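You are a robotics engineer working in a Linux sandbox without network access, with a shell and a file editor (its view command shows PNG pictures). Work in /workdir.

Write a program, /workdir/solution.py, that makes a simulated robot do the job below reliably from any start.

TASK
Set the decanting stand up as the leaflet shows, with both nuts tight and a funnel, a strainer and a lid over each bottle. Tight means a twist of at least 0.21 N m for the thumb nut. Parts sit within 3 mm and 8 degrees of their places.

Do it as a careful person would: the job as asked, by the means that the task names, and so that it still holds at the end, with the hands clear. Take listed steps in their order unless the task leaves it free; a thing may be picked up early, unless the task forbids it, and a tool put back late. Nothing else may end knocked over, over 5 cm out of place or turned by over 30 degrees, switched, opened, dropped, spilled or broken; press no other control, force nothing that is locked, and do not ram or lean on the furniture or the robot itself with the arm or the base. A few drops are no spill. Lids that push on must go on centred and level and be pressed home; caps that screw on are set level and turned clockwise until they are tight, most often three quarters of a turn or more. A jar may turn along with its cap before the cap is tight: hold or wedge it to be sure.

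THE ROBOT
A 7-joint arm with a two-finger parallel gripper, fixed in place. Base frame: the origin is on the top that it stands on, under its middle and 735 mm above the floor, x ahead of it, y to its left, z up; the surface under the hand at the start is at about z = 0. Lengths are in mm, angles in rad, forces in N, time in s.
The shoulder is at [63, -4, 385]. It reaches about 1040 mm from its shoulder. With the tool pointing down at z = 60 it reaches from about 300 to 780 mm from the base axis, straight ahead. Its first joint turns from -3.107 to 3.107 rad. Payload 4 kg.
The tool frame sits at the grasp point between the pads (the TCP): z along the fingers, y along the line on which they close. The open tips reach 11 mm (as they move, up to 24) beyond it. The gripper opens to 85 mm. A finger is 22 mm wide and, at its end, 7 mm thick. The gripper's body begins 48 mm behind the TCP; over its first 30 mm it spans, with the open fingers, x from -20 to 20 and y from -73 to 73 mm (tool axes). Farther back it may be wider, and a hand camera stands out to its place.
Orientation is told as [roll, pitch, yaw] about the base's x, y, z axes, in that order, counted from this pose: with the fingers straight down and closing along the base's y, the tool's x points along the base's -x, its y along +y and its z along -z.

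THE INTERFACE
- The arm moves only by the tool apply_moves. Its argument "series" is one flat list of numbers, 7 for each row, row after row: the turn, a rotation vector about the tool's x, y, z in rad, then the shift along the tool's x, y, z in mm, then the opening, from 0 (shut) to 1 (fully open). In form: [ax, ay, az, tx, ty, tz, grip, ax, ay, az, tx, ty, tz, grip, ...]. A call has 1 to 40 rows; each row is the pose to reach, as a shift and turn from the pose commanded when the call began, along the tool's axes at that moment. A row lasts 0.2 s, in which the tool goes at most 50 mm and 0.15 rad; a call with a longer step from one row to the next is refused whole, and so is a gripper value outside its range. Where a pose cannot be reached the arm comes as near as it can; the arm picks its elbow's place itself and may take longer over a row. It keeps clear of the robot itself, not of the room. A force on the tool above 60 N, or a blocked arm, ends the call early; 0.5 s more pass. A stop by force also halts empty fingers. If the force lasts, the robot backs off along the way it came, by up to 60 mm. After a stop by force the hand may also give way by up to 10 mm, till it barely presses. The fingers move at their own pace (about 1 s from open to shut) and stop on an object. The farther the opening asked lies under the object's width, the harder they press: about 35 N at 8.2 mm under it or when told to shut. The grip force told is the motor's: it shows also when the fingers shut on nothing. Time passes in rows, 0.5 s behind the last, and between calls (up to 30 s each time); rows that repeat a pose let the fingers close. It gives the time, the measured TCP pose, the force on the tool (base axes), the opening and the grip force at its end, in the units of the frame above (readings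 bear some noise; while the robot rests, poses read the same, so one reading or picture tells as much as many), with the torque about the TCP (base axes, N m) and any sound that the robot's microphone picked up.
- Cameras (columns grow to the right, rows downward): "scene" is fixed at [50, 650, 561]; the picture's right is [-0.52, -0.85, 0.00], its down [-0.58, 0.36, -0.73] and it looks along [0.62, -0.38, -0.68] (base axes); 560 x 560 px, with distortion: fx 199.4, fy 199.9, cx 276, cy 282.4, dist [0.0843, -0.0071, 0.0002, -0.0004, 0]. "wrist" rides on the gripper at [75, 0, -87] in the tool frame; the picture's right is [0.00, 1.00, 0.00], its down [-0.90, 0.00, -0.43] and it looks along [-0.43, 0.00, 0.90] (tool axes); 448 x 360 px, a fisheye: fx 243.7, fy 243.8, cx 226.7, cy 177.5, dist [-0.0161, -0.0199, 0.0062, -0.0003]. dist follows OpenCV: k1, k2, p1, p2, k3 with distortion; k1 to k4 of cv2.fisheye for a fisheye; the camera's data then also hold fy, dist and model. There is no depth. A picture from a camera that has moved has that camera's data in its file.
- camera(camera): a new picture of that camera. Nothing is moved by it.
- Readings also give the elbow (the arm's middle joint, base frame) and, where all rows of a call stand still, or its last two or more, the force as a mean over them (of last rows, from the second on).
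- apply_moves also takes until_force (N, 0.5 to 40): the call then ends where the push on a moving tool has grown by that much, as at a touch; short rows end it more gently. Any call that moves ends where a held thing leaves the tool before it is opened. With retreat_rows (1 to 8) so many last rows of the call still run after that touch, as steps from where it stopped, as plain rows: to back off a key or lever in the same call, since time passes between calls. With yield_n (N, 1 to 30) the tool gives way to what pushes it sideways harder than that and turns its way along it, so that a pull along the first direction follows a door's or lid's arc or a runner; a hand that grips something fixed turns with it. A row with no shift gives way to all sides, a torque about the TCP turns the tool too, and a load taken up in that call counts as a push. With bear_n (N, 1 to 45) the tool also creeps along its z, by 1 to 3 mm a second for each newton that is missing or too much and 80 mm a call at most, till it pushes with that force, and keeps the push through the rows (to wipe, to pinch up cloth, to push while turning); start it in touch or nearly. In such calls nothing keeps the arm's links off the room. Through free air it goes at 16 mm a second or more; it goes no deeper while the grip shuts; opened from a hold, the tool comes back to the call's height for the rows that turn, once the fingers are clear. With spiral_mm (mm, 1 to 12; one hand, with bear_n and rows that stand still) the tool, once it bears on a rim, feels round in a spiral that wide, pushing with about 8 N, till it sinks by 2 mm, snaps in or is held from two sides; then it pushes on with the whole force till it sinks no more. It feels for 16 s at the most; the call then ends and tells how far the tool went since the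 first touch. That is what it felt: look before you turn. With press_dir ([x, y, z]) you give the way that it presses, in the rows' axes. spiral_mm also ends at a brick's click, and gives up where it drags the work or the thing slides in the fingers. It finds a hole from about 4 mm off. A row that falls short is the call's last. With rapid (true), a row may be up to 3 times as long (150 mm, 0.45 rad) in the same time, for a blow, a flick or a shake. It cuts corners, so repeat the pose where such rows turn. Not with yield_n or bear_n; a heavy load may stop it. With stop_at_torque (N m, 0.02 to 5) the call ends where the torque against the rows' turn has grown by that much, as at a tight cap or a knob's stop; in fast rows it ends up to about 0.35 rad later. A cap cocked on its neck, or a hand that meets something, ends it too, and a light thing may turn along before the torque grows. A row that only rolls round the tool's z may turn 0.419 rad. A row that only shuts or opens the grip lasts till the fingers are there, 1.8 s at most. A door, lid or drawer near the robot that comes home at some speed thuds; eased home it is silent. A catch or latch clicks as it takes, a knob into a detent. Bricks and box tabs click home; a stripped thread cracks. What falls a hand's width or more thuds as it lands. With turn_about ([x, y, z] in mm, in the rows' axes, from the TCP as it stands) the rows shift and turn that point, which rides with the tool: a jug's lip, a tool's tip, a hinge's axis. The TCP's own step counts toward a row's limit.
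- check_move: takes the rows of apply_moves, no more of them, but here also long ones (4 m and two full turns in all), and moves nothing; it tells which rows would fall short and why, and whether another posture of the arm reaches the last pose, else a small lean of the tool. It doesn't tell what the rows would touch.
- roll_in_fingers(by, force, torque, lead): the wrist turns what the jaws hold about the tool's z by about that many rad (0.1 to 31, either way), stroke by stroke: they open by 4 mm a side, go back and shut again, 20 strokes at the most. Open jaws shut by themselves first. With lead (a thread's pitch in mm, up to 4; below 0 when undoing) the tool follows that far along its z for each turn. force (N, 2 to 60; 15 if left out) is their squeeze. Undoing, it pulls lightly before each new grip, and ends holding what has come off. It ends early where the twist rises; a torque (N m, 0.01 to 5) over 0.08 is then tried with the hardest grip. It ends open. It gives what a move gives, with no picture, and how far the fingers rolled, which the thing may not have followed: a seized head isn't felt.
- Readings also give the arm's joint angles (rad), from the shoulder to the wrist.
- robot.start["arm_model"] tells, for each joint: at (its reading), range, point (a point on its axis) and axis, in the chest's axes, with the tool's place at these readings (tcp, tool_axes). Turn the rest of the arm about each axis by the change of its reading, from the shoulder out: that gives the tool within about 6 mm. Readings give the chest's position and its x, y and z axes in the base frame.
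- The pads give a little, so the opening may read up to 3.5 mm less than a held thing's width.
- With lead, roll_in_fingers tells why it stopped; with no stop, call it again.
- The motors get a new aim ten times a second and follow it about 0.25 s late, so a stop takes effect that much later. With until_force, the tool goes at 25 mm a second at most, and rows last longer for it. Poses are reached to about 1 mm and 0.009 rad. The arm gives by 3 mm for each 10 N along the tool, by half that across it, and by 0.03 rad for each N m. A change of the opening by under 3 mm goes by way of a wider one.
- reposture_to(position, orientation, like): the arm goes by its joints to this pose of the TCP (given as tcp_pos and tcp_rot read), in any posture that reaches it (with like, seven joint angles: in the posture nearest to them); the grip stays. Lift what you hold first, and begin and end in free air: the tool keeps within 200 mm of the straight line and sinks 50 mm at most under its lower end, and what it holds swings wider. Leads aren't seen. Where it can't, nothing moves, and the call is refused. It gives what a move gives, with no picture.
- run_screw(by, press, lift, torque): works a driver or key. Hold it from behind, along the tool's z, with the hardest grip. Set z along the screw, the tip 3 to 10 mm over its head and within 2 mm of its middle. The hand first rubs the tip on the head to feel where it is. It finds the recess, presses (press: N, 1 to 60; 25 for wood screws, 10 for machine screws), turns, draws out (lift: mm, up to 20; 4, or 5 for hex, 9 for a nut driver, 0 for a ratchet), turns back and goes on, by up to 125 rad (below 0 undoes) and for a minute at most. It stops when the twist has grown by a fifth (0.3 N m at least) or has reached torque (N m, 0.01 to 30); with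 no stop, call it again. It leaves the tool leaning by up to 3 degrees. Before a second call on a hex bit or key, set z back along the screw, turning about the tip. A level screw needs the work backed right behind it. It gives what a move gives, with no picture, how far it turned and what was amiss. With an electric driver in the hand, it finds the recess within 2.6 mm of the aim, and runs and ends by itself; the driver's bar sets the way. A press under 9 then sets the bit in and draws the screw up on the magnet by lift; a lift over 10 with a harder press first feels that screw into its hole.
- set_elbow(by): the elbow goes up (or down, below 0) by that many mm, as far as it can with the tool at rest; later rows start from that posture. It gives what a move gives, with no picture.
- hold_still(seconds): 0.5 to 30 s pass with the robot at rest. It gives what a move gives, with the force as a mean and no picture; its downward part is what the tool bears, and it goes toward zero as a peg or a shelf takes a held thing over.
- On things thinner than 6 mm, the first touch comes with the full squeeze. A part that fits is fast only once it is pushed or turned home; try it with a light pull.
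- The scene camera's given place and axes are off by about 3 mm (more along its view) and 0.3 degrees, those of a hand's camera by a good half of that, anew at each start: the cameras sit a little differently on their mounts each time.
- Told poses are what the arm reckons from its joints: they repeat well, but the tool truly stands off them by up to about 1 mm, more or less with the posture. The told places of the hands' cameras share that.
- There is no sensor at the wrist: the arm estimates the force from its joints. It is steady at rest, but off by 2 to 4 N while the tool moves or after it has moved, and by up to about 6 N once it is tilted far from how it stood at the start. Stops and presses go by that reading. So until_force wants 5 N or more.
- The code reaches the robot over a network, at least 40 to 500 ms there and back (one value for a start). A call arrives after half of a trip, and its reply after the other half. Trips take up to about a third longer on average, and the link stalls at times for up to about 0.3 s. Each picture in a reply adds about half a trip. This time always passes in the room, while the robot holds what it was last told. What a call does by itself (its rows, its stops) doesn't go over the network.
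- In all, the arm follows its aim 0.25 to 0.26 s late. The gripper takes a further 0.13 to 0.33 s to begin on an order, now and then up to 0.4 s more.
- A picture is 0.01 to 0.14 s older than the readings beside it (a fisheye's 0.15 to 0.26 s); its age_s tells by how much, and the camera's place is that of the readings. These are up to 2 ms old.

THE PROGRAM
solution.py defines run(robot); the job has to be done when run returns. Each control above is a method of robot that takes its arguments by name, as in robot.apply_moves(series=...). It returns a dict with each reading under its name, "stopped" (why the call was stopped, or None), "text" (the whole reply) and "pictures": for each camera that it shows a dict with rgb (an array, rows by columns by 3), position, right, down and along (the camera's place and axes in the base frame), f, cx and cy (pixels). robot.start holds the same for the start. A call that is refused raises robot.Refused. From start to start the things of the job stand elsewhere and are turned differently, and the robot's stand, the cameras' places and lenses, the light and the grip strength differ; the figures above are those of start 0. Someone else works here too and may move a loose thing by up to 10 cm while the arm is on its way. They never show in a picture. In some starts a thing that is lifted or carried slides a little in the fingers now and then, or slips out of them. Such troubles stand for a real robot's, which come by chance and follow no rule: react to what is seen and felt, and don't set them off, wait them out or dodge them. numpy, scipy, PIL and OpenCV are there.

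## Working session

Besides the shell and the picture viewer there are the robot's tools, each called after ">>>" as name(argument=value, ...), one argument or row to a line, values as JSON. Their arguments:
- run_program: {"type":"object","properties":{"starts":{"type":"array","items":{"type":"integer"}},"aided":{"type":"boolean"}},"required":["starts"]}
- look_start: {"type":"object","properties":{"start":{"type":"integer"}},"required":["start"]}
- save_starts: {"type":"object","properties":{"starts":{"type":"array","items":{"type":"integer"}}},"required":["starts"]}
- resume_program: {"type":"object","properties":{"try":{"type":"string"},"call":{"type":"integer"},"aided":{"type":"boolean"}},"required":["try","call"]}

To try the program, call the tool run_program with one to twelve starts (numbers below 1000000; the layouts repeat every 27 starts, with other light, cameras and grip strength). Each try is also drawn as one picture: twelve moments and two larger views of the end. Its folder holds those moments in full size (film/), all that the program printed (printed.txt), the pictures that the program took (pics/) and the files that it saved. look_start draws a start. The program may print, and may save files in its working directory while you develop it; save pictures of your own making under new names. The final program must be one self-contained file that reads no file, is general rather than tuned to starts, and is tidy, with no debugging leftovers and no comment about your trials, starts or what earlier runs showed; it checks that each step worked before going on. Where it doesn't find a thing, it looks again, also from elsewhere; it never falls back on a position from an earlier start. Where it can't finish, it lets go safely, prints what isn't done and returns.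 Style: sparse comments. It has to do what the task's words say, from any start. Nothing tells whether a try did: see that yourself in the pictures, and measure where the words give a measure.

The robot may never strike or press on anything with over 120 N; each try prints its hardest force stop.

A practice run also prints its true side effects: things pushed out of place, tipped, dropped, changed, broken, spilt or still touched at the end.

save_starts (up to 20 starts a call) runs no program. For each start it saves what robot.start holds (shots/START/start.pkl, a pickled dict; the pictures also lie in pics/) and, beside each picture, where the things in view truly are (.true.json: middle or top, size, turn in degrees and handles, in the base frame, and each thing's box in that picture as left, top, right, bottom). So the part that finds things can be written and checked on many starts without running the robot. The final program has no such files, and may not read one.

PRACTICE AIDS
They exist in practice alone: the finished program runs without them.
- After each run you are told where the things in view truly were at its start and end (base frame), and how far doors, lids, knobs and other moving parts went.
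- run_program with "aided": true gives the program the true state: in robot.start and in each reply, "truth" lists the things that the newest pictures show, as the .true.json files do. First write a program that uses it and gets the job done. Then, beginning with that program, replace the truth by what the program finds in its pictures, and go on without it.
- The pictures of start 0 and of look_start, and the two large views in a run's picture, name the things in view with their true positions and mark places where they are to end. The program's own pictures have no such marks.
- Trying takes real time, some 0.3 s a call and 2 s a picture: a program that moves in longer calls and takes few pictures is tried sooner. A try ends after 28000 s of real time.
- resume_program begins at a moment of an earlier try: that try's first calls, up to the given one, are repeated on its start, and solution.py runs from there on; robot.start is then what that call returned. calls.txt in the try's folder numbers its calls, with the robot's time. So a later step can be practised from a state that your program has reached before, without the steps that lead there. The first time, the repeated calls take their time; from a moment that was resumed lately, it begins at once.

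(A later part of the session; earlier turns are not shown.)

```bash
cd /workdir && cat tmp/rect.py tmp/meas.py tmp/sheet.py tmp/list.py; ls shots | head -50; cat shots/0/pics/*scene*.true.json | head -60
```

```text
import pickle,cv2,numpy as np,sys
def proj(c,P):
    d=P-c['position']; x=d@c['right']; y=d@c['down']; z=d@c['along']
    k=c['dist']
    if c['model']=='fisheye':
        r=np.hypot(x,y)+1e-9; t=np.arctan2(r,z); t2=t*t
        s=t*(1+t2*(k[0]+t2*(k[1]+t2*(k[2]+t2*k[3]))))/r
        return np.stack([c['f']*x*s+c['cx'],c['fy']*y*s+c['cy']],-1),t<1.2
    ok=z>1; x=x/z; y=y/z; r2=x*x+y*y; s=1+r2*(k[0]+r2*(k[1]+r2*k[4]))
    return np.stack([c['f']*(x*s+2*k[2]*x*y+k[3]*(r2+2*x*x))+c['cx'],c['fy']*(y*s+k[2]*(r2+2*y*y)+2*k[3]*x*y)+c['cy']],-1),ok&(r2<5)
if __name__=='__main__':
  ims=[]
  for s in map(int,sys.argv[1:]):
    c=pickle.load(open(f'shots/{s}/start.pkl','rb'))['pictures']['scene']
    X,Y=np.meshgrid(np.arange(-400,1300,3.),np.arange(900,-800,-3.))
    uv,ok=proj(c,np.stack([X,Y,0*X],-1)); uv[~ok]=-9
    im=cv2.remap(c['rgb'][...,::-1].copy(),uv[...,0].astype('f4'),uv[...,1].astype('f4'),cv2.INTER_LINEAR)
    for v in range(-800,1300,200):
        cv2.line(im,(int((v+400)/3),0),(int((v+400)/3),999),(0,255,255) if v else (0,0,255),1); cv2.line(im,(0,int((900-v)/3)),(999,int((900-v)/3)),(0,255,255) if v else (0,0,255),1)
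    cv2.putText(im,str(s),(5,25),0,.8,(255,255,255),2)
    ims.append(im)
  cv2.imwrite('tmp/a.png',np.vstack([np.hstack(ims[i:i+3]) for i in range(0,len(ims),3)]))
import pickle,cv2,numpy as np,sys
sys.path.insert(0,'tmp')
from rect import proj
def plane(c,o,ex,ey,hx,hy,k,grid=10):
    X,Y=np.meshgrid(np.arange(-hx,hx,1/k),np.arange(hy,-hy,-1/k))
    P=np.array(o,float)+X[...,None]*ex+Y[...,None]*ey
    uv,ok=proj(c,P)
    im=cv2.remap(c['rgb'][...,::-1].copy(),uv[...,0].astype('f4'),uv[...,1].astype('f4'),cv2.INTER_CUBIC)
    ov=im.copy()
    for v in range(-200,201,grid):
        col=(0,0,255) if v==0 else (0,255,255) if v%50==0 else (0,255,0)
        cv2.line(ov,(int((v+hx)*k),0),(int((v+hx)*k),9999),col,1); cv2.line(ov,(0,int((hy-v)*k)),(9999,int((hy-v)*k)),col,1)
    return cv2.addWeighted(im,.75,ov,.25,0)
def flat(c,o,yaw,hx,hy,k):
    a=np.radians(yaw); return plane(c,o,np.array([np.cos(a),np.sin(a),0]),np.array([-np.sin(a),np.cos(a),0]),hx,hy,k)
def side(c,o,hx,hy,k):
    d=np.array(o)-c['position']; e=np.array([d[1],-d[0],0]); e/=np.linalg.norm(e)
    return plane(c,o,e,np.array([0,0,1.]),hx,hy,k)
if __name__=='__main__':
    S=[s['pictures']['wrist'] for s in pickle.load(open('runs/004_start4/shots.pkl','rb'))]
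    a=[flat(S[0],(284,297,8),-3,110,55,4),flat(S[1],(284,297,8),-3,110,55,4)]
    b=[flat(S[10],(80,252,24),0,110,40,4),flat(S[12],(35,335,25),0,110,40,4)]
    c=[plane(S[1],(284,297,70),np.array([np.cos(-.052),np.sin(-.052),0]),np.array([0,0,1.]),110,80,4),flat(S[0],(284,297,139),-3,110,80,4)]
    cv2.imwrite('tmp/a.png',np.vstack([np.hstack(a),np.hstack(b),np.hstack(c)]))
import pickle,cv2,numpy as np,sys
S=pickle.load(open(sys.argv[1]+'/shots.pkl','rb'))
idx=eval(sys.argv[2]); k=float(sys.argv[3]); cols=int(sys.argv[4])
box=eval(sys.argv[5]) if len(sys.argv)>5 else (0,0,448,360)
ims=[]
for i in idx:
    if i>=len(S): continue
    c=list(S[i]['pictures'].values())[0]
    im=cv2.resize(c['rgb'][box[1]:box[3],box[0]:box[2],::-1],None,fx=k,fy=k,interpolation=cv2.INTER_CUBIC)
    cv2.putText(im,f"{i} {S[i]['tag']}",(4,16),0,.5,(0,255,255),1); ims.append(im)
while len(ims)%cols: ims.append(ims[0]*0)
cv2.imwrite('tmp/a.png',np.vstack([np.hstack(ims[i:i+cols]) for i in range(0,len(ims),cols)]))
import json,pickle,sys,math
for s in map(int,sys.argv[1:]):
    d=json.load(open(f'/workdir/shots/{s}/pics/000_scene.true.json'))['things']
    w=json.load(open(f'/workdir/shots/{s}/pics/000_wrist.true.json'))['things']
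    seen={(t['name'],tuple(t['centre'])):t for t in d+w}
    out=[]
    for t in sorted(seen.values(),key=lambda t:t['name']):
        n=t['name'].replace('decanting stand ','').replace('open frosted ','').replace('steel stand ','').replace('spacer ','').replace('thumb ','').replace('dust ','').replace(' cup','').replace('cup ','').replace('bottle nest','nest').replace('funnel bar','bar')
        c=[int(v) for v in t['centre']]
        out.append(f"{n}{c}".replace(' ','')+(f"y{int(t['yaw'])}" if n in('base','nest','bar','leaflet') or 'board' in n else '')+(f"T{t['tilt']}" if t['tilt'] else ''))
    print(s,' '.join(out))
0
1
10
11
12
13
14
15
16
17
18
19
2
20
21
22
23
24
25
26
27
28
29
3
32
4
5
54
59
6
7
8
9
{"time_s": 0.0, "things": [{"name": "steel stand base", "centre": [422.0, 105.0, 70.0], "size": [200.0, 90.0, 139.0], "yaw": -44.0, "tilt": 0, "foot_top_z": [0.0, 139.0], "box": [330, 242, 357, 302]}, {"name": "bottle nest", "centre": [199.0, 157.0, 16.0], "size": [120.0, 52.0, 16.0], "yaw": -45.0, "tilt": 0, "foot_top_z": [8.0, 24.0], "box": [372, 309, 397, 346]}, {"name": "funnel bar", "centre": [226.0, 247.0, 21.0], "size": [200.0, 42.0, 8.0], "yaw": -45.0, "tilt": 0, "foot_top_z": [17.0, 25.0], "box": [348, 305, 367, 364]}, {"name": "spacer sleeve", "centre": [334.0, 249.0, 59.0], "size": [18.0, 18.0, 102.0], "yaw": -45.0, "tilt": 0, "foot_top_z": [8.0, 110.0], "box": [328, 288, 340, 313]}, {"name": "open frosted bottle", "centre": [555.0, -343.0, 40.0], "size": [28.0, 28.0, 80.0], "yaw": 8.0, "tilt": 0, "foot_top_z": [0.0, 80.0], "box": [384, 222, 396, 239]}, {"name": "cup funnel", "centre": [468.0, -158.0, 39.0], "size": [43.0, 43.0, 62.0], "yaw": -101.0, "tilt": 0, "foot_top_z": [8.0, 70.0], "box": [376, 241, 388, 256]}, {"name": "strainer cup", "centre": [705.0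, -124.0, 23.0], "size": [37.0, 37.0, 29.0], "yaw": -31.0, "tilt": 0, "foot_top_z": [8.0, 37.0], "box": [332, 229, 340, 237]}, {"name": "dust lid", "centre": [314.0, -95.0, 11.0], "size": [40.0, 40.0, 22.0], "yaw": 133.0, "tilt": 0, "foot_top_z": [0.0, 22.0], "box": [394, 276, 405, 284]}, {"name": "spacer sleeve", "centre": [291.0, 291.0, 59.0], "size": [18.0, 18.0, 102.0], "yaw": -45.0, "tilt": 0, "foot_top_z": [8.0, 110.0], "box": [327, 302, 340, 327]}, {"name": "open frosted bottle", "centre": [352.0, 12.0, 40.0], "size": [28.0, 28.0, 80.0], "yaw": -140.0, "tilt": 0, "foot_top_z": [0.0, 80.0], "box": [369, 268, 382, 288]}, {"name": "cup funnel", "centre": [557.0, -194.0, 39.0], "size": [43.0, 43.0, 62.0], "yaw": 25.0, "tilt": 0, "foot_top_z": [8.0, 70.0], "box": [365, 231, 377, 245]}, {"name": "strainer cup", "centre": [483.0, -352.0, 15.0], "size": [37.0, 37.0, 29.0], "yaw": -41.0, "tilt": 0, "foot_top_z": [0.0, 29.0], "box": [397, 236, 408, 246]}, {"name": "dust lid", "centre": [359.0, -177.0, 11.0], "size": [40.0, 40.0, 22.0], "yaw": 56.0, "tilt": 0, "foot_top_z": [0.0, 22.0], "box": [397, 264, 408, 270]}, {"name": "thumb nut", "centre": [95.0, 281.0, 15.0], "size": [30.0, 30.0, 14.0], "yaw": -132.0, "tilt": 0, "foot_top_z": [8.0, 22.0], "box": [380, 369, 395, 383]}, {"name": "thumb nut", "centre": [263.0, 416.0, 7.0], "size": [30.0, 30.0, 14.0], "yaw": -69.0, "tilt": 0, "foot_top_z": [0.0, 14.0], "box": [300, 344, 311, 356]}, {"name": "decanting stand leaflet", "centre": [540.0, 269.0, 133.0], "size": [420.0, 193.0, 265.0], "yaw": -47.0, "tilt": 0, "foot_top_z": [0.0, 265.0], "box": [252, 195, 322, 327]}]}
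```

```bash
cd /workdir && python3 tmp/list.py $(seq 0 26) && python3 tmp/sheet.py runs/010_start24 'range(15)' 0.9 4 && cp tmp/a.png tmp/s24.png && python3 tmp/sheet.py runs/004_start4 'range(20)' 0.9 4 && cp tmp/a.png tmp/s4.png
```

```text
0 nest[199,157,16]y-45 funnel[468,-158,39] funnel[557,-194,39] leaflet[540,269,133]y-47 lid[314,-95,11] lid[359,-177,11] bar[226,247,21]y-45 bottle[555,-343,40] bottle[352,12,40] sleeve[334,249,59] sleeve[291,291,59] base[422,105,70]y-44 strainer[705,-124,23] strainer[483,-352,15] nut[95,281,15] nut[263,416,7]
1 nest[130,252,16]y0 funnel[546,384,39] funnel[337,175,31] lid[306,411,11] lid[705,66,11] bar[85,335,21]y0 bottle[663,517,40] bottle[478,441,48] secondpartsboard[595,330,25]y0 sleeve[160,412,59] sleeve[100,412,59] base[327,310,70]y-4 strainer[567,130,15] strainer[703,380,23] nut[214,438,8]T11 nut[-89,344,7]
2 nest[306,131,8]y35 funnel[780,326,31] funnel[524,144,31] leaflet[340,570,133]y0 lid[667,155,11] lid[469,278,17]T33 bar[60,289,21]y-13 bottle[417,408,40] bottle[320,229,40] sleeve[150,346,59] sleeve[92,360,59] base[340,330,70]y0 strainer[605,460,19]T16 strainer[702,400,23] nut[-60,508,7] nut[91,550,7]
3 nest[270,86,16]y-45 funnel[733,-143,39] funnel[398,-284,31] lid[690,-420,11] lid[354,-115,11] bar[297,177,21]y-45 bottle[622,-64,48] bottle[581,19,40] secondpartsboard[654,-187,25]y-45 sleeve[404,178,59] sleeve[362,221,59] base[465,-9,70]y-48 strainer[797,-179,23] strainer[427,-189,15] nut[294,-43,7] nut[415,343,7]
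4 nest[80,252,16]y0 funnel[551,597,31] funnel[542,248,39] lid[266,407,11] lid[349,175,11] bar[35,335,21]y0 bottle[646,231,48] bottle[606,376,48] secondpartsboard[545,330,25]y0 sleeve[110,412,59] sleeve[50,412,59] base[284,297,70]y-3 strainer[727,215,15] strainer[661,138,15] nut[254,203,7] nut[-59,496,7]
5 nest[222,175,8]y-29 funnel[347,120,31] funnel[698,444,31] leaflet[283,578,133]y1 lid[582,227,19] lid[498,166,11] bar[2,268,21]y-11 bottle[384,338,26]T71 bottle[377,443,40] sleeve[91,329,59] sleeve[32,341,59] base[276,315,70]y5 strainer[727,193,15] strainer[745,273,15] nut[17,484,7] nut[-80,481,7]
6 nest[-92,383,16]y101 funnel[570,106,31] funnel[520,236,39] leaflet[224,520,133]y0 lid[185,124,11] lid[675,334,11] bar[-15,285,21]y0 bottle[586,436,14]T90 bottle[666,209,40] sleeve[60,362,59] sleeve[0,362,59] base[263,297,70]y113 strainer[355,67,15] strainer[399,377,23] nut[-204,323,7] nut[146,265,7]
7 nest[141,260,16]y1 funnel[306,414,31] funnel[461,148,31] leaflet[324,581,133]y1 lid[718,451,18]T35 lid[536,103,11] bar[95,343,21]y1 bottle[612,382,48] bottle[370,232,40] sleeve[168,421,59] sleeve[108,420,59] base[340,313,70]y0 strainer[542,290,23] strainer[439,216,15] nut[60,564,7] nut[-4,401,15]
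8 nest[350,145,8]y4 funnel[602,369,26]T61 funnel[651,64,31] lid[423,370,11] lid[677,282,19] bar[82,257,21]y-9 bottle[450,186,40] bottle[610,201,48] secondpartsboard[595,280,25]y0 sleeve[168,322,59] sleeve[109,331,59] base[337,275,70]y3 strainer[782,208,15] strainer[622,498,15] nut[38,428,7] nut[-41,404,7]
9 nest[-115,512,8]y82 funnel[273,167,31] funnel[714,273,31] leaflet[268,512,133]y-1 lid[607,273,19] lid[523,166,19] bar[35,285,21]y0 bottle[385,359,14]T90 bottle[554,486,40] sleeve[110,362,59] sleeve[50,362,59] base[275,287,70]y-2 strainer[639,395,19]T19 strainer[725,185,15] nut[83,232,15] nut[-133,339,7]
10 nest[199,86,16]y-45 funnel[406,-207,17]T75 funnel[711,-185,39] lid[458,-380,11] lid[625,-226,19] bar[226,177,21]y-45 bottle[411,-108,40] bottle[706,-335,40] secondpartsboard[583,-187,25]y-45 sleeve[334,178,59] sleeve[291,221,59] base[356,-24,70]y47 strainer[376,-342,15] strainer[751,-18,15] nut[437,90,7] nut[296,347,7]
11 nest[205,206,8]y37 funnel[446,123,31] funnel[620,442,31] lid[444,353,19] lid[373,162,11] bar[-15,304,21]y-1 bottle[425,54,40] bottle[553,140,40] secondpartsboard[495,330,25]y0 sleeve[62,379,59] sleeve[2,380,59] base[234,359,70]y-170 strainer[538,333,23] strainer[612,345,23] nut[-80,448,7] nut[-118,381,15]
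12 nest[180,202,16]y0 funnel[539,332,39] funnel[664,113,31] leaflet[362,527,133]y2 lid[375,175,11] lid[645,229,19] bar[135,285,21]y0 bottle[798,304,14]T90 bottle[471,385,40] sleeve[210,362,59] sleeve[150,362,59] base[375,300,70]y0 strainer[772,174,20]T22 strainer[523,194,23] nut[43,381,15] nut[87,481,7]
13 nest[141,232,16]y-44 funnel[546,4,23]T68 funnel[238,-35,31] lid[454,82,15]T20 lid[416,-52,19] firstpartsboard[162,319,12]y-44 bar[165,323,21]y-44 bottle[661,33,40] bottle[691,-125,40] sleeve[273,327,59] sleeve[229,369,59] base[347,144,70]y-162 strainer[371,-165,15] strainer[604,-107,23] nut[14,401,7] nut[109,525,7]
14 nest[180,202,16]y0 funnel[570,104,31] funnel[740,46,31] leaflet[374,529,133]y1 lid[787,420,15]T19 lid[650,102,11] bar[135,285,21]y0 bottle[405,142,40] bottle[591,368,48] sleeve[210,362,59] sleeve[150,362,59] base[392,296,70]y-3 strainer[437,201,15] strainer[665,468,15] nut[74,488,7] nut[15,397,12]T43
15 nest[290,160,8]y114 funnel[575,110,31] funnel[743,173,31] lid[312,297,11] lid[440,300,11] bar[135,335,21]y0 bottle[811,411,14]T90 bottle[538,382,48] secondpartsboard[647,337,25]y3 sleeve[210,412,59] sleeve[150,412,59] base[400,154,70]y-87 strainer[497,122,15] strainer[764,307,23] nut[123,529,7] nut[-31,337,7]
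16 nest[220,252,16]y5 funnel[788,82,31] funnel[739,513,31] lid[825,422,16]T22 lid[603,138,11] bar[168,331,21]y5 bottle[633,359,48] bottle[835,298,40] sleeve[235,414,59] sleeve[175,409,59] base[452,247,70]y-77 strainer[735,240,23] strainer[660,220,23] nut[151,543,7] nut[362,396,7]
17 nest[108,450,15]y55T7 funnel[823,437,31] funnel[783,208,31] lid[659,45,11] lid[588,219,19] bar[185,335,21]y0 bottle[450,387,40] bottle[539,332,14]T90 sleeve[260,412,59] sleeve[200,412,59] base[431,221,70]y-130 strainer[668,267,23] strainer[805,335,23] nut[28,285,7] nut[314,429,8]T11
18 nest[159,144,8]y77 funnel[565,254,39] funnel[701,233,39] lid[355,224,11] lid[793,225,11] bar[64,342,21]y2 bottle[777,348,40] bottle[476,384,48] secondpartsboard[595,330,25]y0 sleeve[137,421,59] sleeve[77,419,59] base[337,328,70]y2 strainer[470,170,15] strainer[626,123,15] nut[11,393,15] nut[80,509,7]
19 nest[434,202,8]y13 funnel[303,428,31] funnel[708,540,31] lid[683,376,20]T3 lid[835,250,11] bar[110,286,21]y3 bottle[535,132,40] bottle[628,390,22]T90 secondpartsboard[645,330,25]y0 sleeve[181,366,59] sleeve[121,363,59] base[373,334,70]y2 strainer[644,220,23] strainer[774,351,20]T22 nut[101,563,7] nut[275,226,7]
20 nest[180,252,16]y0 funnel[298,249,31] funnel[487,182,31] lid[332,414,11] lid[450,414,11] firstpartsboard[135,330,12]y0 bar[135,335,21]y0 bottle[484,318,40] bottle[647,434,48] sleeve[210,412,59] sleeve[150,412,59] base[391,258,70]y89 strainer[867,330,15] strainer[690,194,19]T16 nut[92,495,7] nut[-42,390,7]
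21 nest[217,213,8]y102 funnel[488,160,31] funnel[646,413,39] leaflet[275,577,133]y2 lid[215,314,11] lid[549,466,15]T18 bar[35,335,21]y0 bottle[476,260,48] bottle[690,179,40] sleeve[110,412,59] sleeve[50,412,59] base[332,249,70]y83 strainer[556,215,21]T26 strainer[566,365,23] nut[-45,507,7] nut[-134,348,7]
22 nest[130,252,16]y0 funnel[650,106,31] funnel[486,103,31] lid[768,222,11] lid[326,130,11] bar[85,335,21]y0 bottle[502,391,48] bottle[615,251,48] secondpartsboard[595,330,25]y0 sleeve[160,412,59] sleeve[100,412,59] base[336,313,70]y52 strainer[587,432,23] strainer[724,461,15] nut[-106,393,7] nut[-21,436,15]
23 nest[325,64,8]y148 funnel[510,328,39] funnel[361,371,31] lid[501,121,11] lid[686,79,11] bar[85,285,21]y0 bottle[779,232,40] bottle[582,335,48] sleeve[160,362,59] sleeve[100,362,59] base[340,280,70]y0 strainer[726,196,20]T20 strainer[369,182,15] nut[55,495,7] nut[162,230,15]
24 nest[99,260,16]y4 funnel[329,419,31] funnel[596,488,31] leaflet[244,579,133]y0 lid[737,396,11] lid[602,155,11] bar[49,340,21]y4 bottle[708,367,14]T90 bottle[510,432,48] sleeve[118,422,59] sleeve[59,417,59] base[289,206,70]y127 strainer[343,353,15] strainer[447,145,15] nut[-84,428,12]T45 nut[-156,356,7]
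25 nest[80,252,16]y0 funnel[547,476,31] funnel[504,341,39] lid[707,452,11] lid[289,183,11] bar[35,335,21]y0 bottle[401,144,40] bottle[649,556,40] secondpartsboard[545,330,25]y0 sleeve[110,412,59] sleeve[50,412,59] base[284,311,70]y0 strainer[671,113,15] strainer[432,397,23] nut[-146,279,7] nut[-60,512,7]
26 nest[230,152,16]y0 funnel[821,308,31] funnel[808,90,31] leaflet[477,478,133]y1 lid[569,118,17]T30 lid[528,272,11] bar[185,235,21]y0 bottle[448,248,40] bottle[491,342,40] sleeve[260,312,59] sleeve[200,312,59] base[423,111,70]y-134 strainer[654,62,15] strainer[894,228,15] nut[65,349,11]T40 nut[128,387,7]
```

View /workdir/tmp/s24.png

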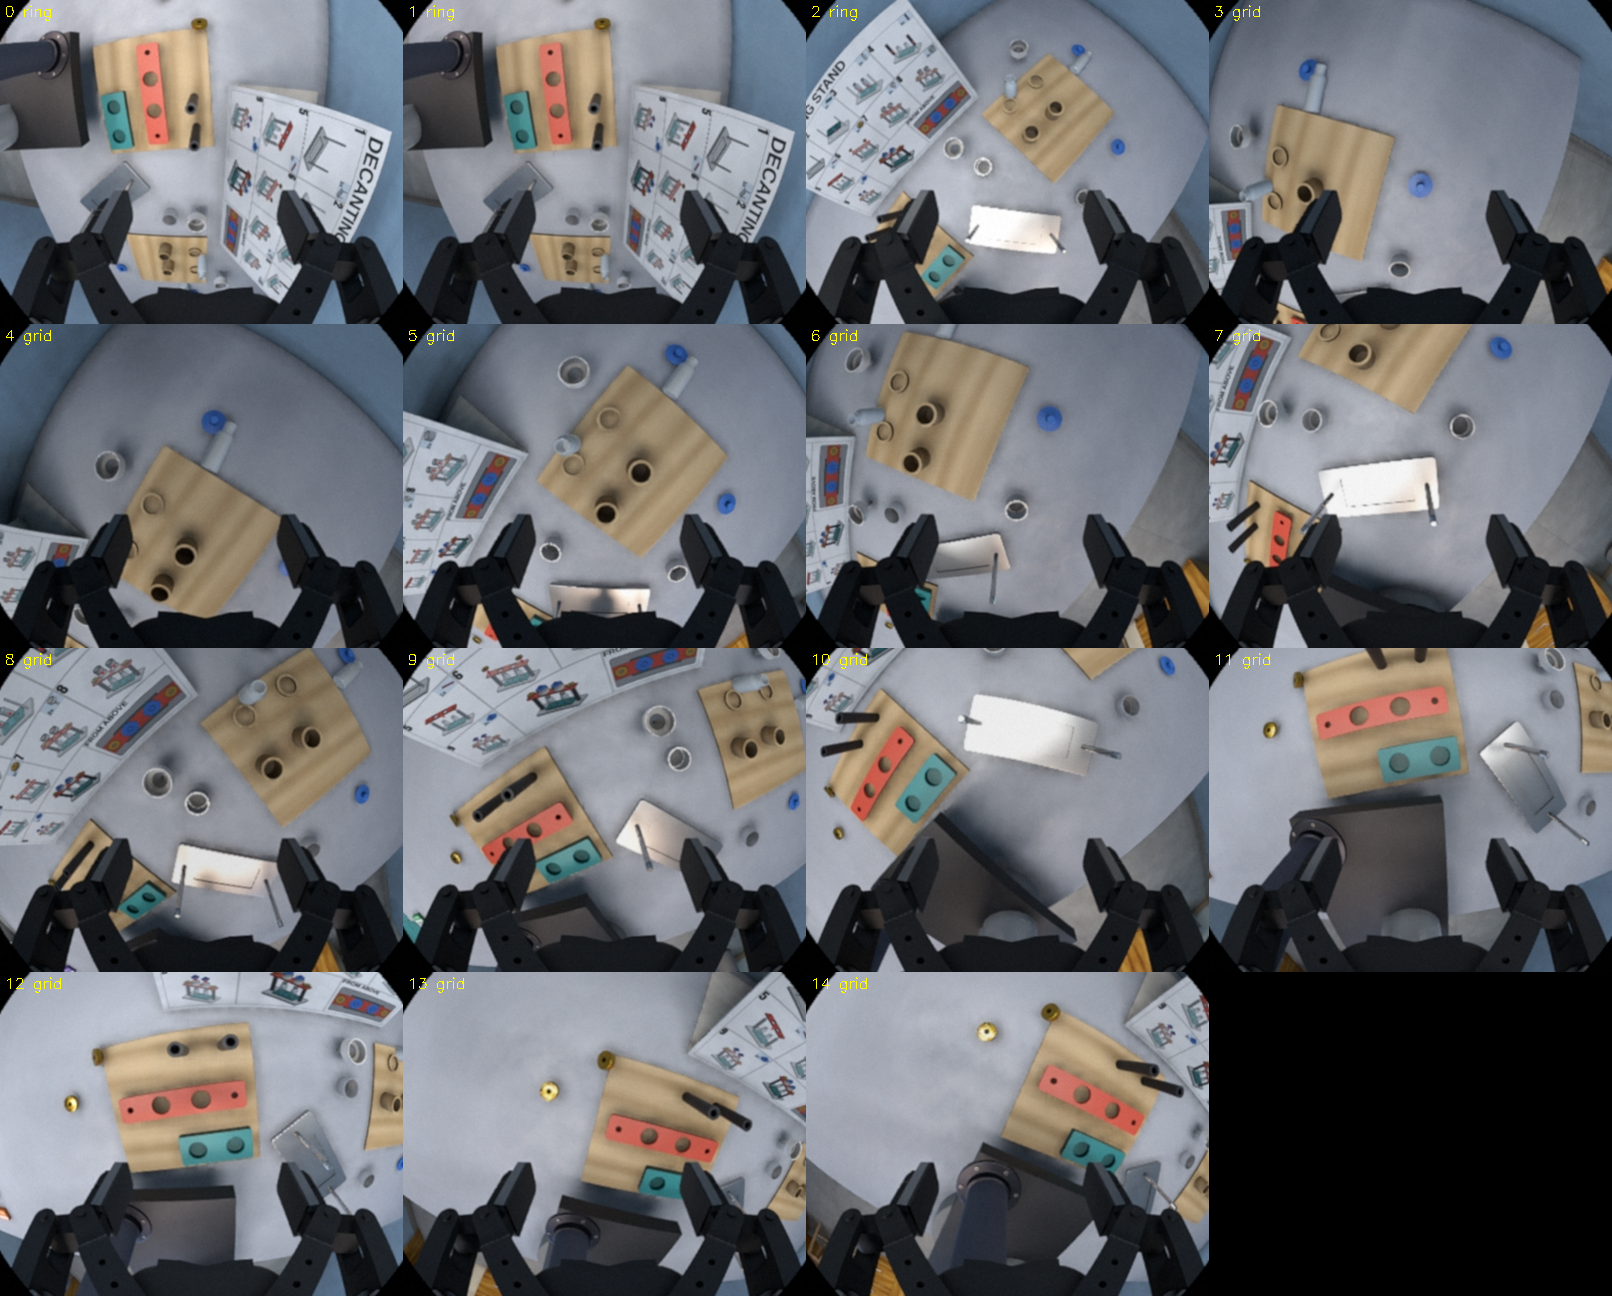

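View /workdir/tmp/s4.png

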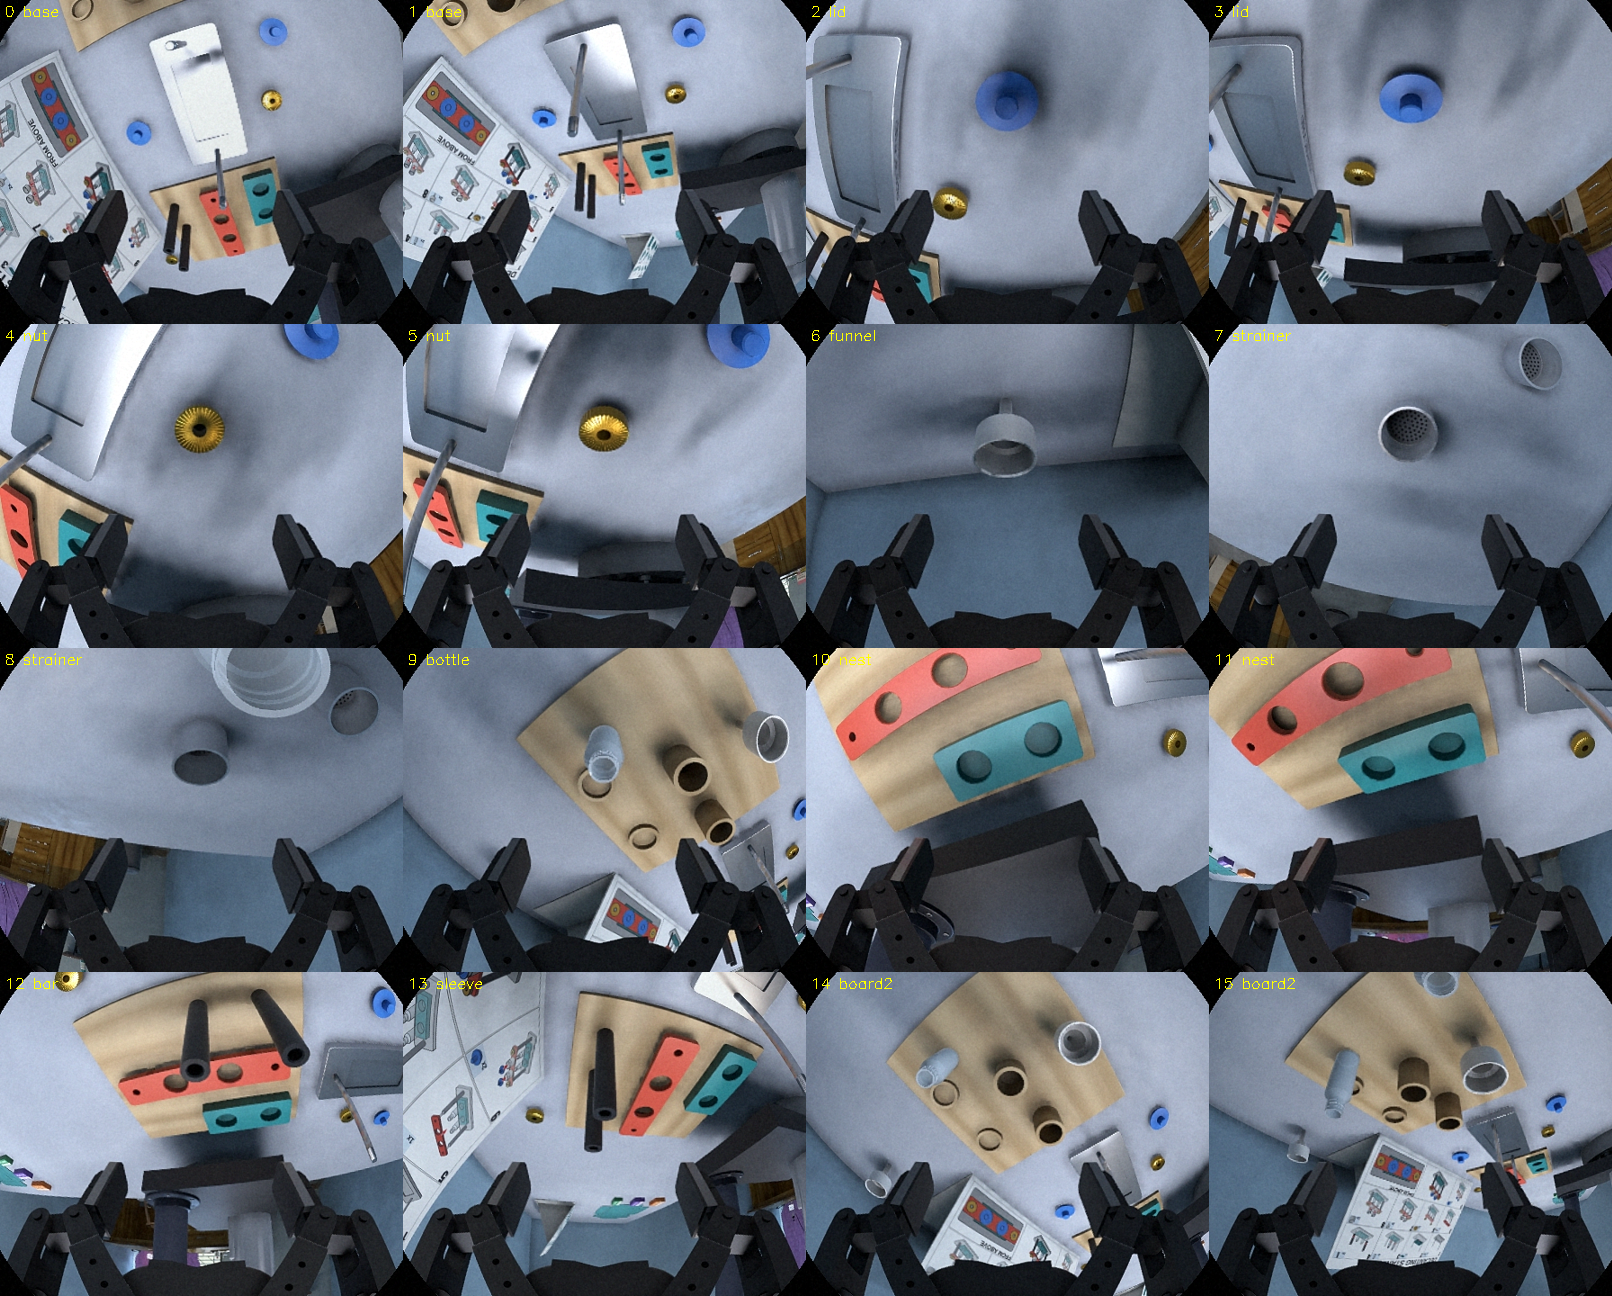

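```bash
cd /workdir && python3 - <<'E'
import pickle
for r in ('006_start4','008_start4','005_start3'):
    S=pickle.load(open(f'runs/{r}/shots.pkl','rb'))
    print(r,[(i,s['tag']) for i,s in enumerate(S)])
s=S[0]; print({k:(v if k!='pictures' else None) for k,v in s.items() if k not in('truth',)})
print({k:(v if k!='rgb' else v.shape) for k,v in s['pictures'][list(s['pictures'])[0]].items()})
E
python3 tmp/sheet.py runs/004_start4 '[2,3,4,5,6,7,8]' 4 4 '(165,55,285,175)'
```

```text
006_start4 [(0, 'pre nest'), (1, 'held nest'), (2, 'over nest'), (3, 'in nest'), (4, 'done nest'), (5, 'pre bottle'), (6, 'held bottle'), (7, 'over bottle'), (8, 'in bottle'), (9, 'done bottle'), (10, 'pre bottle'), (11, 'held bottle'), (12, 'over bottle'), (13, 'in bottle'), (14, 'done bottle'), (15, 'pre sleeve'), (16, 'held sleeve'), (17, 'over sleeve'), (18, 'in sleeve'), (19, 'done sleeve'), (20, 'pre sleeve'), (21, 'held sleeve'), (22, 'over sleeve'), (23, 'in sleeve'), (24, 'done sleeve'), (25, 'pre bar'), (26, 'held bar'), (27, 'over bar'), (28, 'in bar'), (29, 'done bar'), (30, 'pre nut'), (31, 'held nut'), (32, 'over nut'), (33, 'in nut')]
008_start4 [(0, 'nut'), (1, 'nut'), (2, 'pre cup funnel'), (3, 'held cup funnel'), (4, 'over cup funnel'), (5, 'in cup funnel'), (6, 'done cup funnel'), (7, 'pre strainer'), (8, 'held strainer'), (9, 'over strainer'), (10, 'in strainer'), (11, 'done strainer'), (12, 'pre lid'), (13, 'held lid'), (14, 'over lid'), (15, 'in lid'), (16, 'done lid'), (17, 'pre nest'), (18, 'held nest'), (19, 'over nest'), (20, 'in nest'), (21, 'done nest'), (22, 'stand'), (23, 'stand')]
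005_start3 [(0, 'side1'), (1, 'w1'), (2, 'side0.5'), (3, 'w0.5'), (4, 'side0'), (5, 'w0'), (6, 'front0'), (7, 'front0.5'), (8, 'front1'), (9, 'diag'), (10, 'diag'), (11, 'back'), (12, 'stand'), (13, 'stand')]
{'stopped': None, 'text': 'taken', 'taken': '', 'pictures': None, 'tag': 'side1', 'pose': (array([ 240.1, -369.9,  451.1]), array([[ 5.64810560e-01, -8.25218945e-01, -1.65044009e-03],
       [-8.25220595e-01, -5.64809431e-01, -1.12962037e-03],
       [-1.08420217e-19,  1.99999867e-03, -9.99998000e-01]]))}
{'position': array([  50. , -500. ,  560.9]), 'right': array([ 0.7369, -0.676 ,  0.    ]), 'down': array([-0.3881, -0.4231, -0.8188]), 'along': array([ 0.5535,  0.6033, -0.5741]), 'f': 214.0, 'cx': 276.0, 'cy': 282.4, 'fy': 214.5, 'dist': array([ 0.0843, -0.0071,  0.0002, -0.0004,  0.    ]), 'model': 'radial', 'age_s': 0.049, 'rgb': (560, 560, 3)}
```

View /workdir/tmp/a.png

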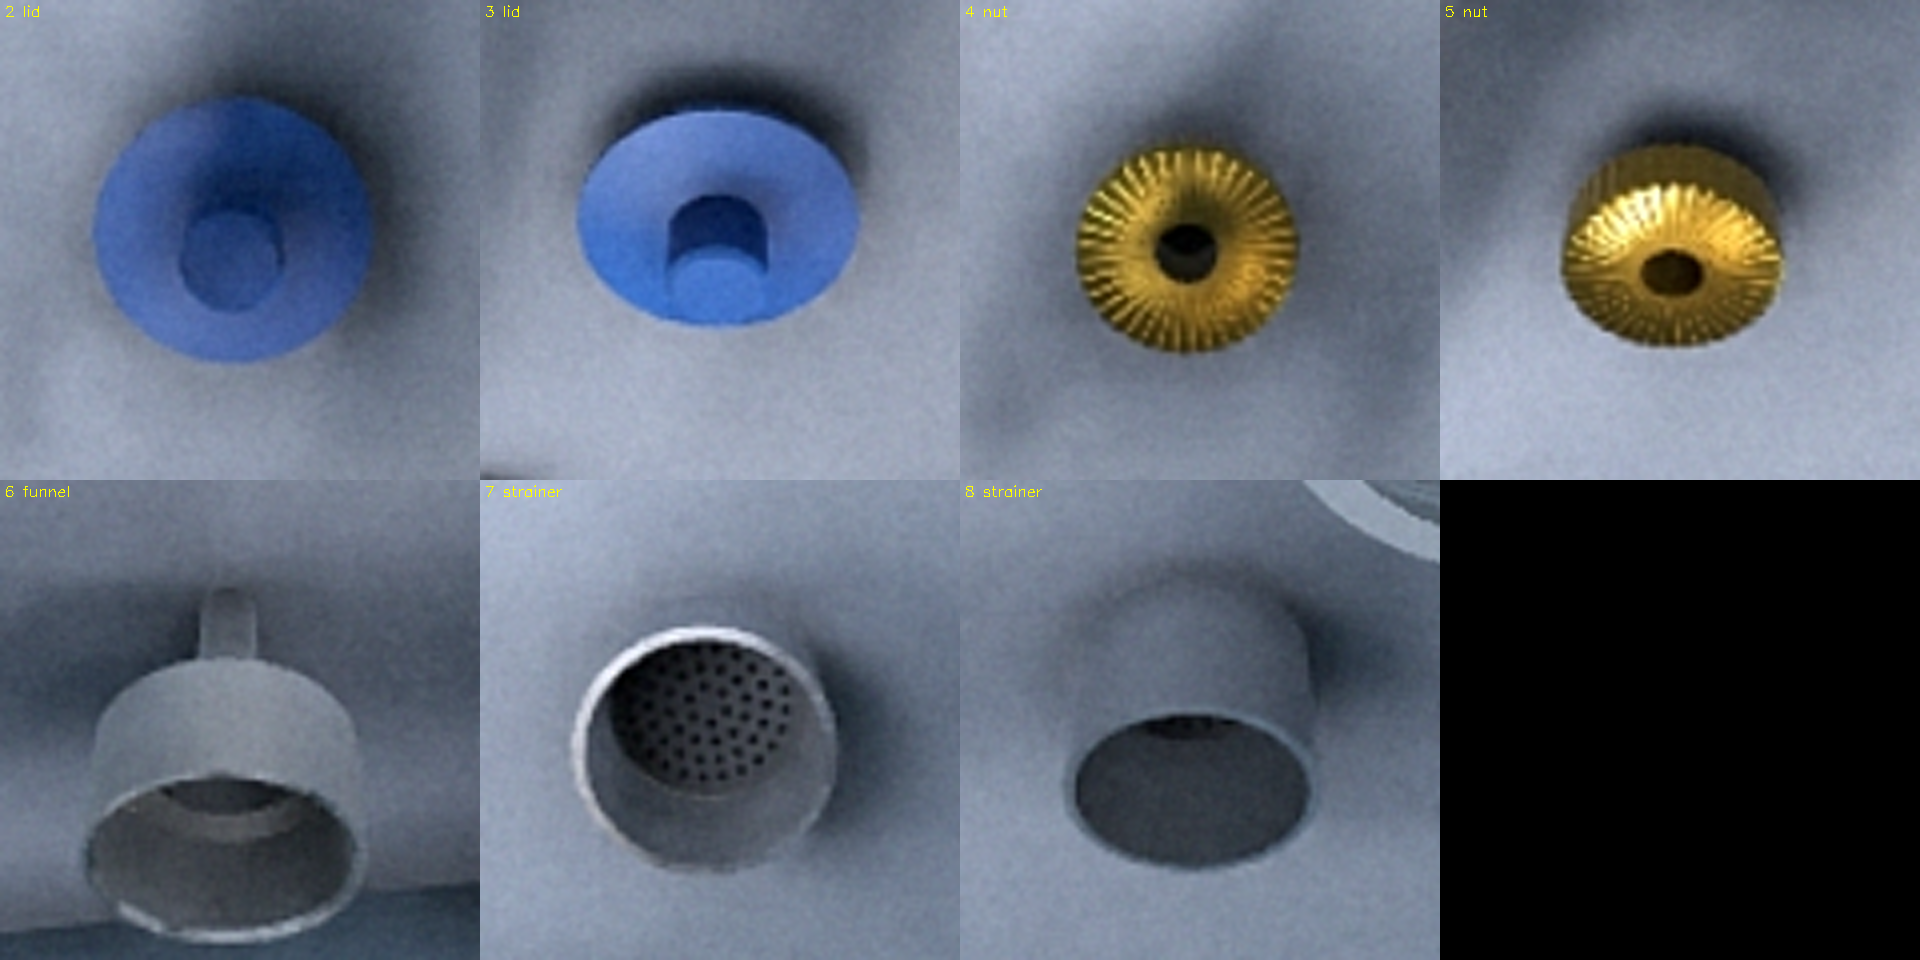

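```bash
cd /workdir && python3 tmp/sheet.py runs/008_start4 '[3,4,6,8,9,11,13,14,16,18,19,21]' 1.4 3 && cp tmp/a.png tmp/b.png && python3 tmp/sheet.py runs/006_start4 '[5,6,7,15,16,17,25,26,27,30,31,32]' 1.4 3
```

```text
(no output)
```

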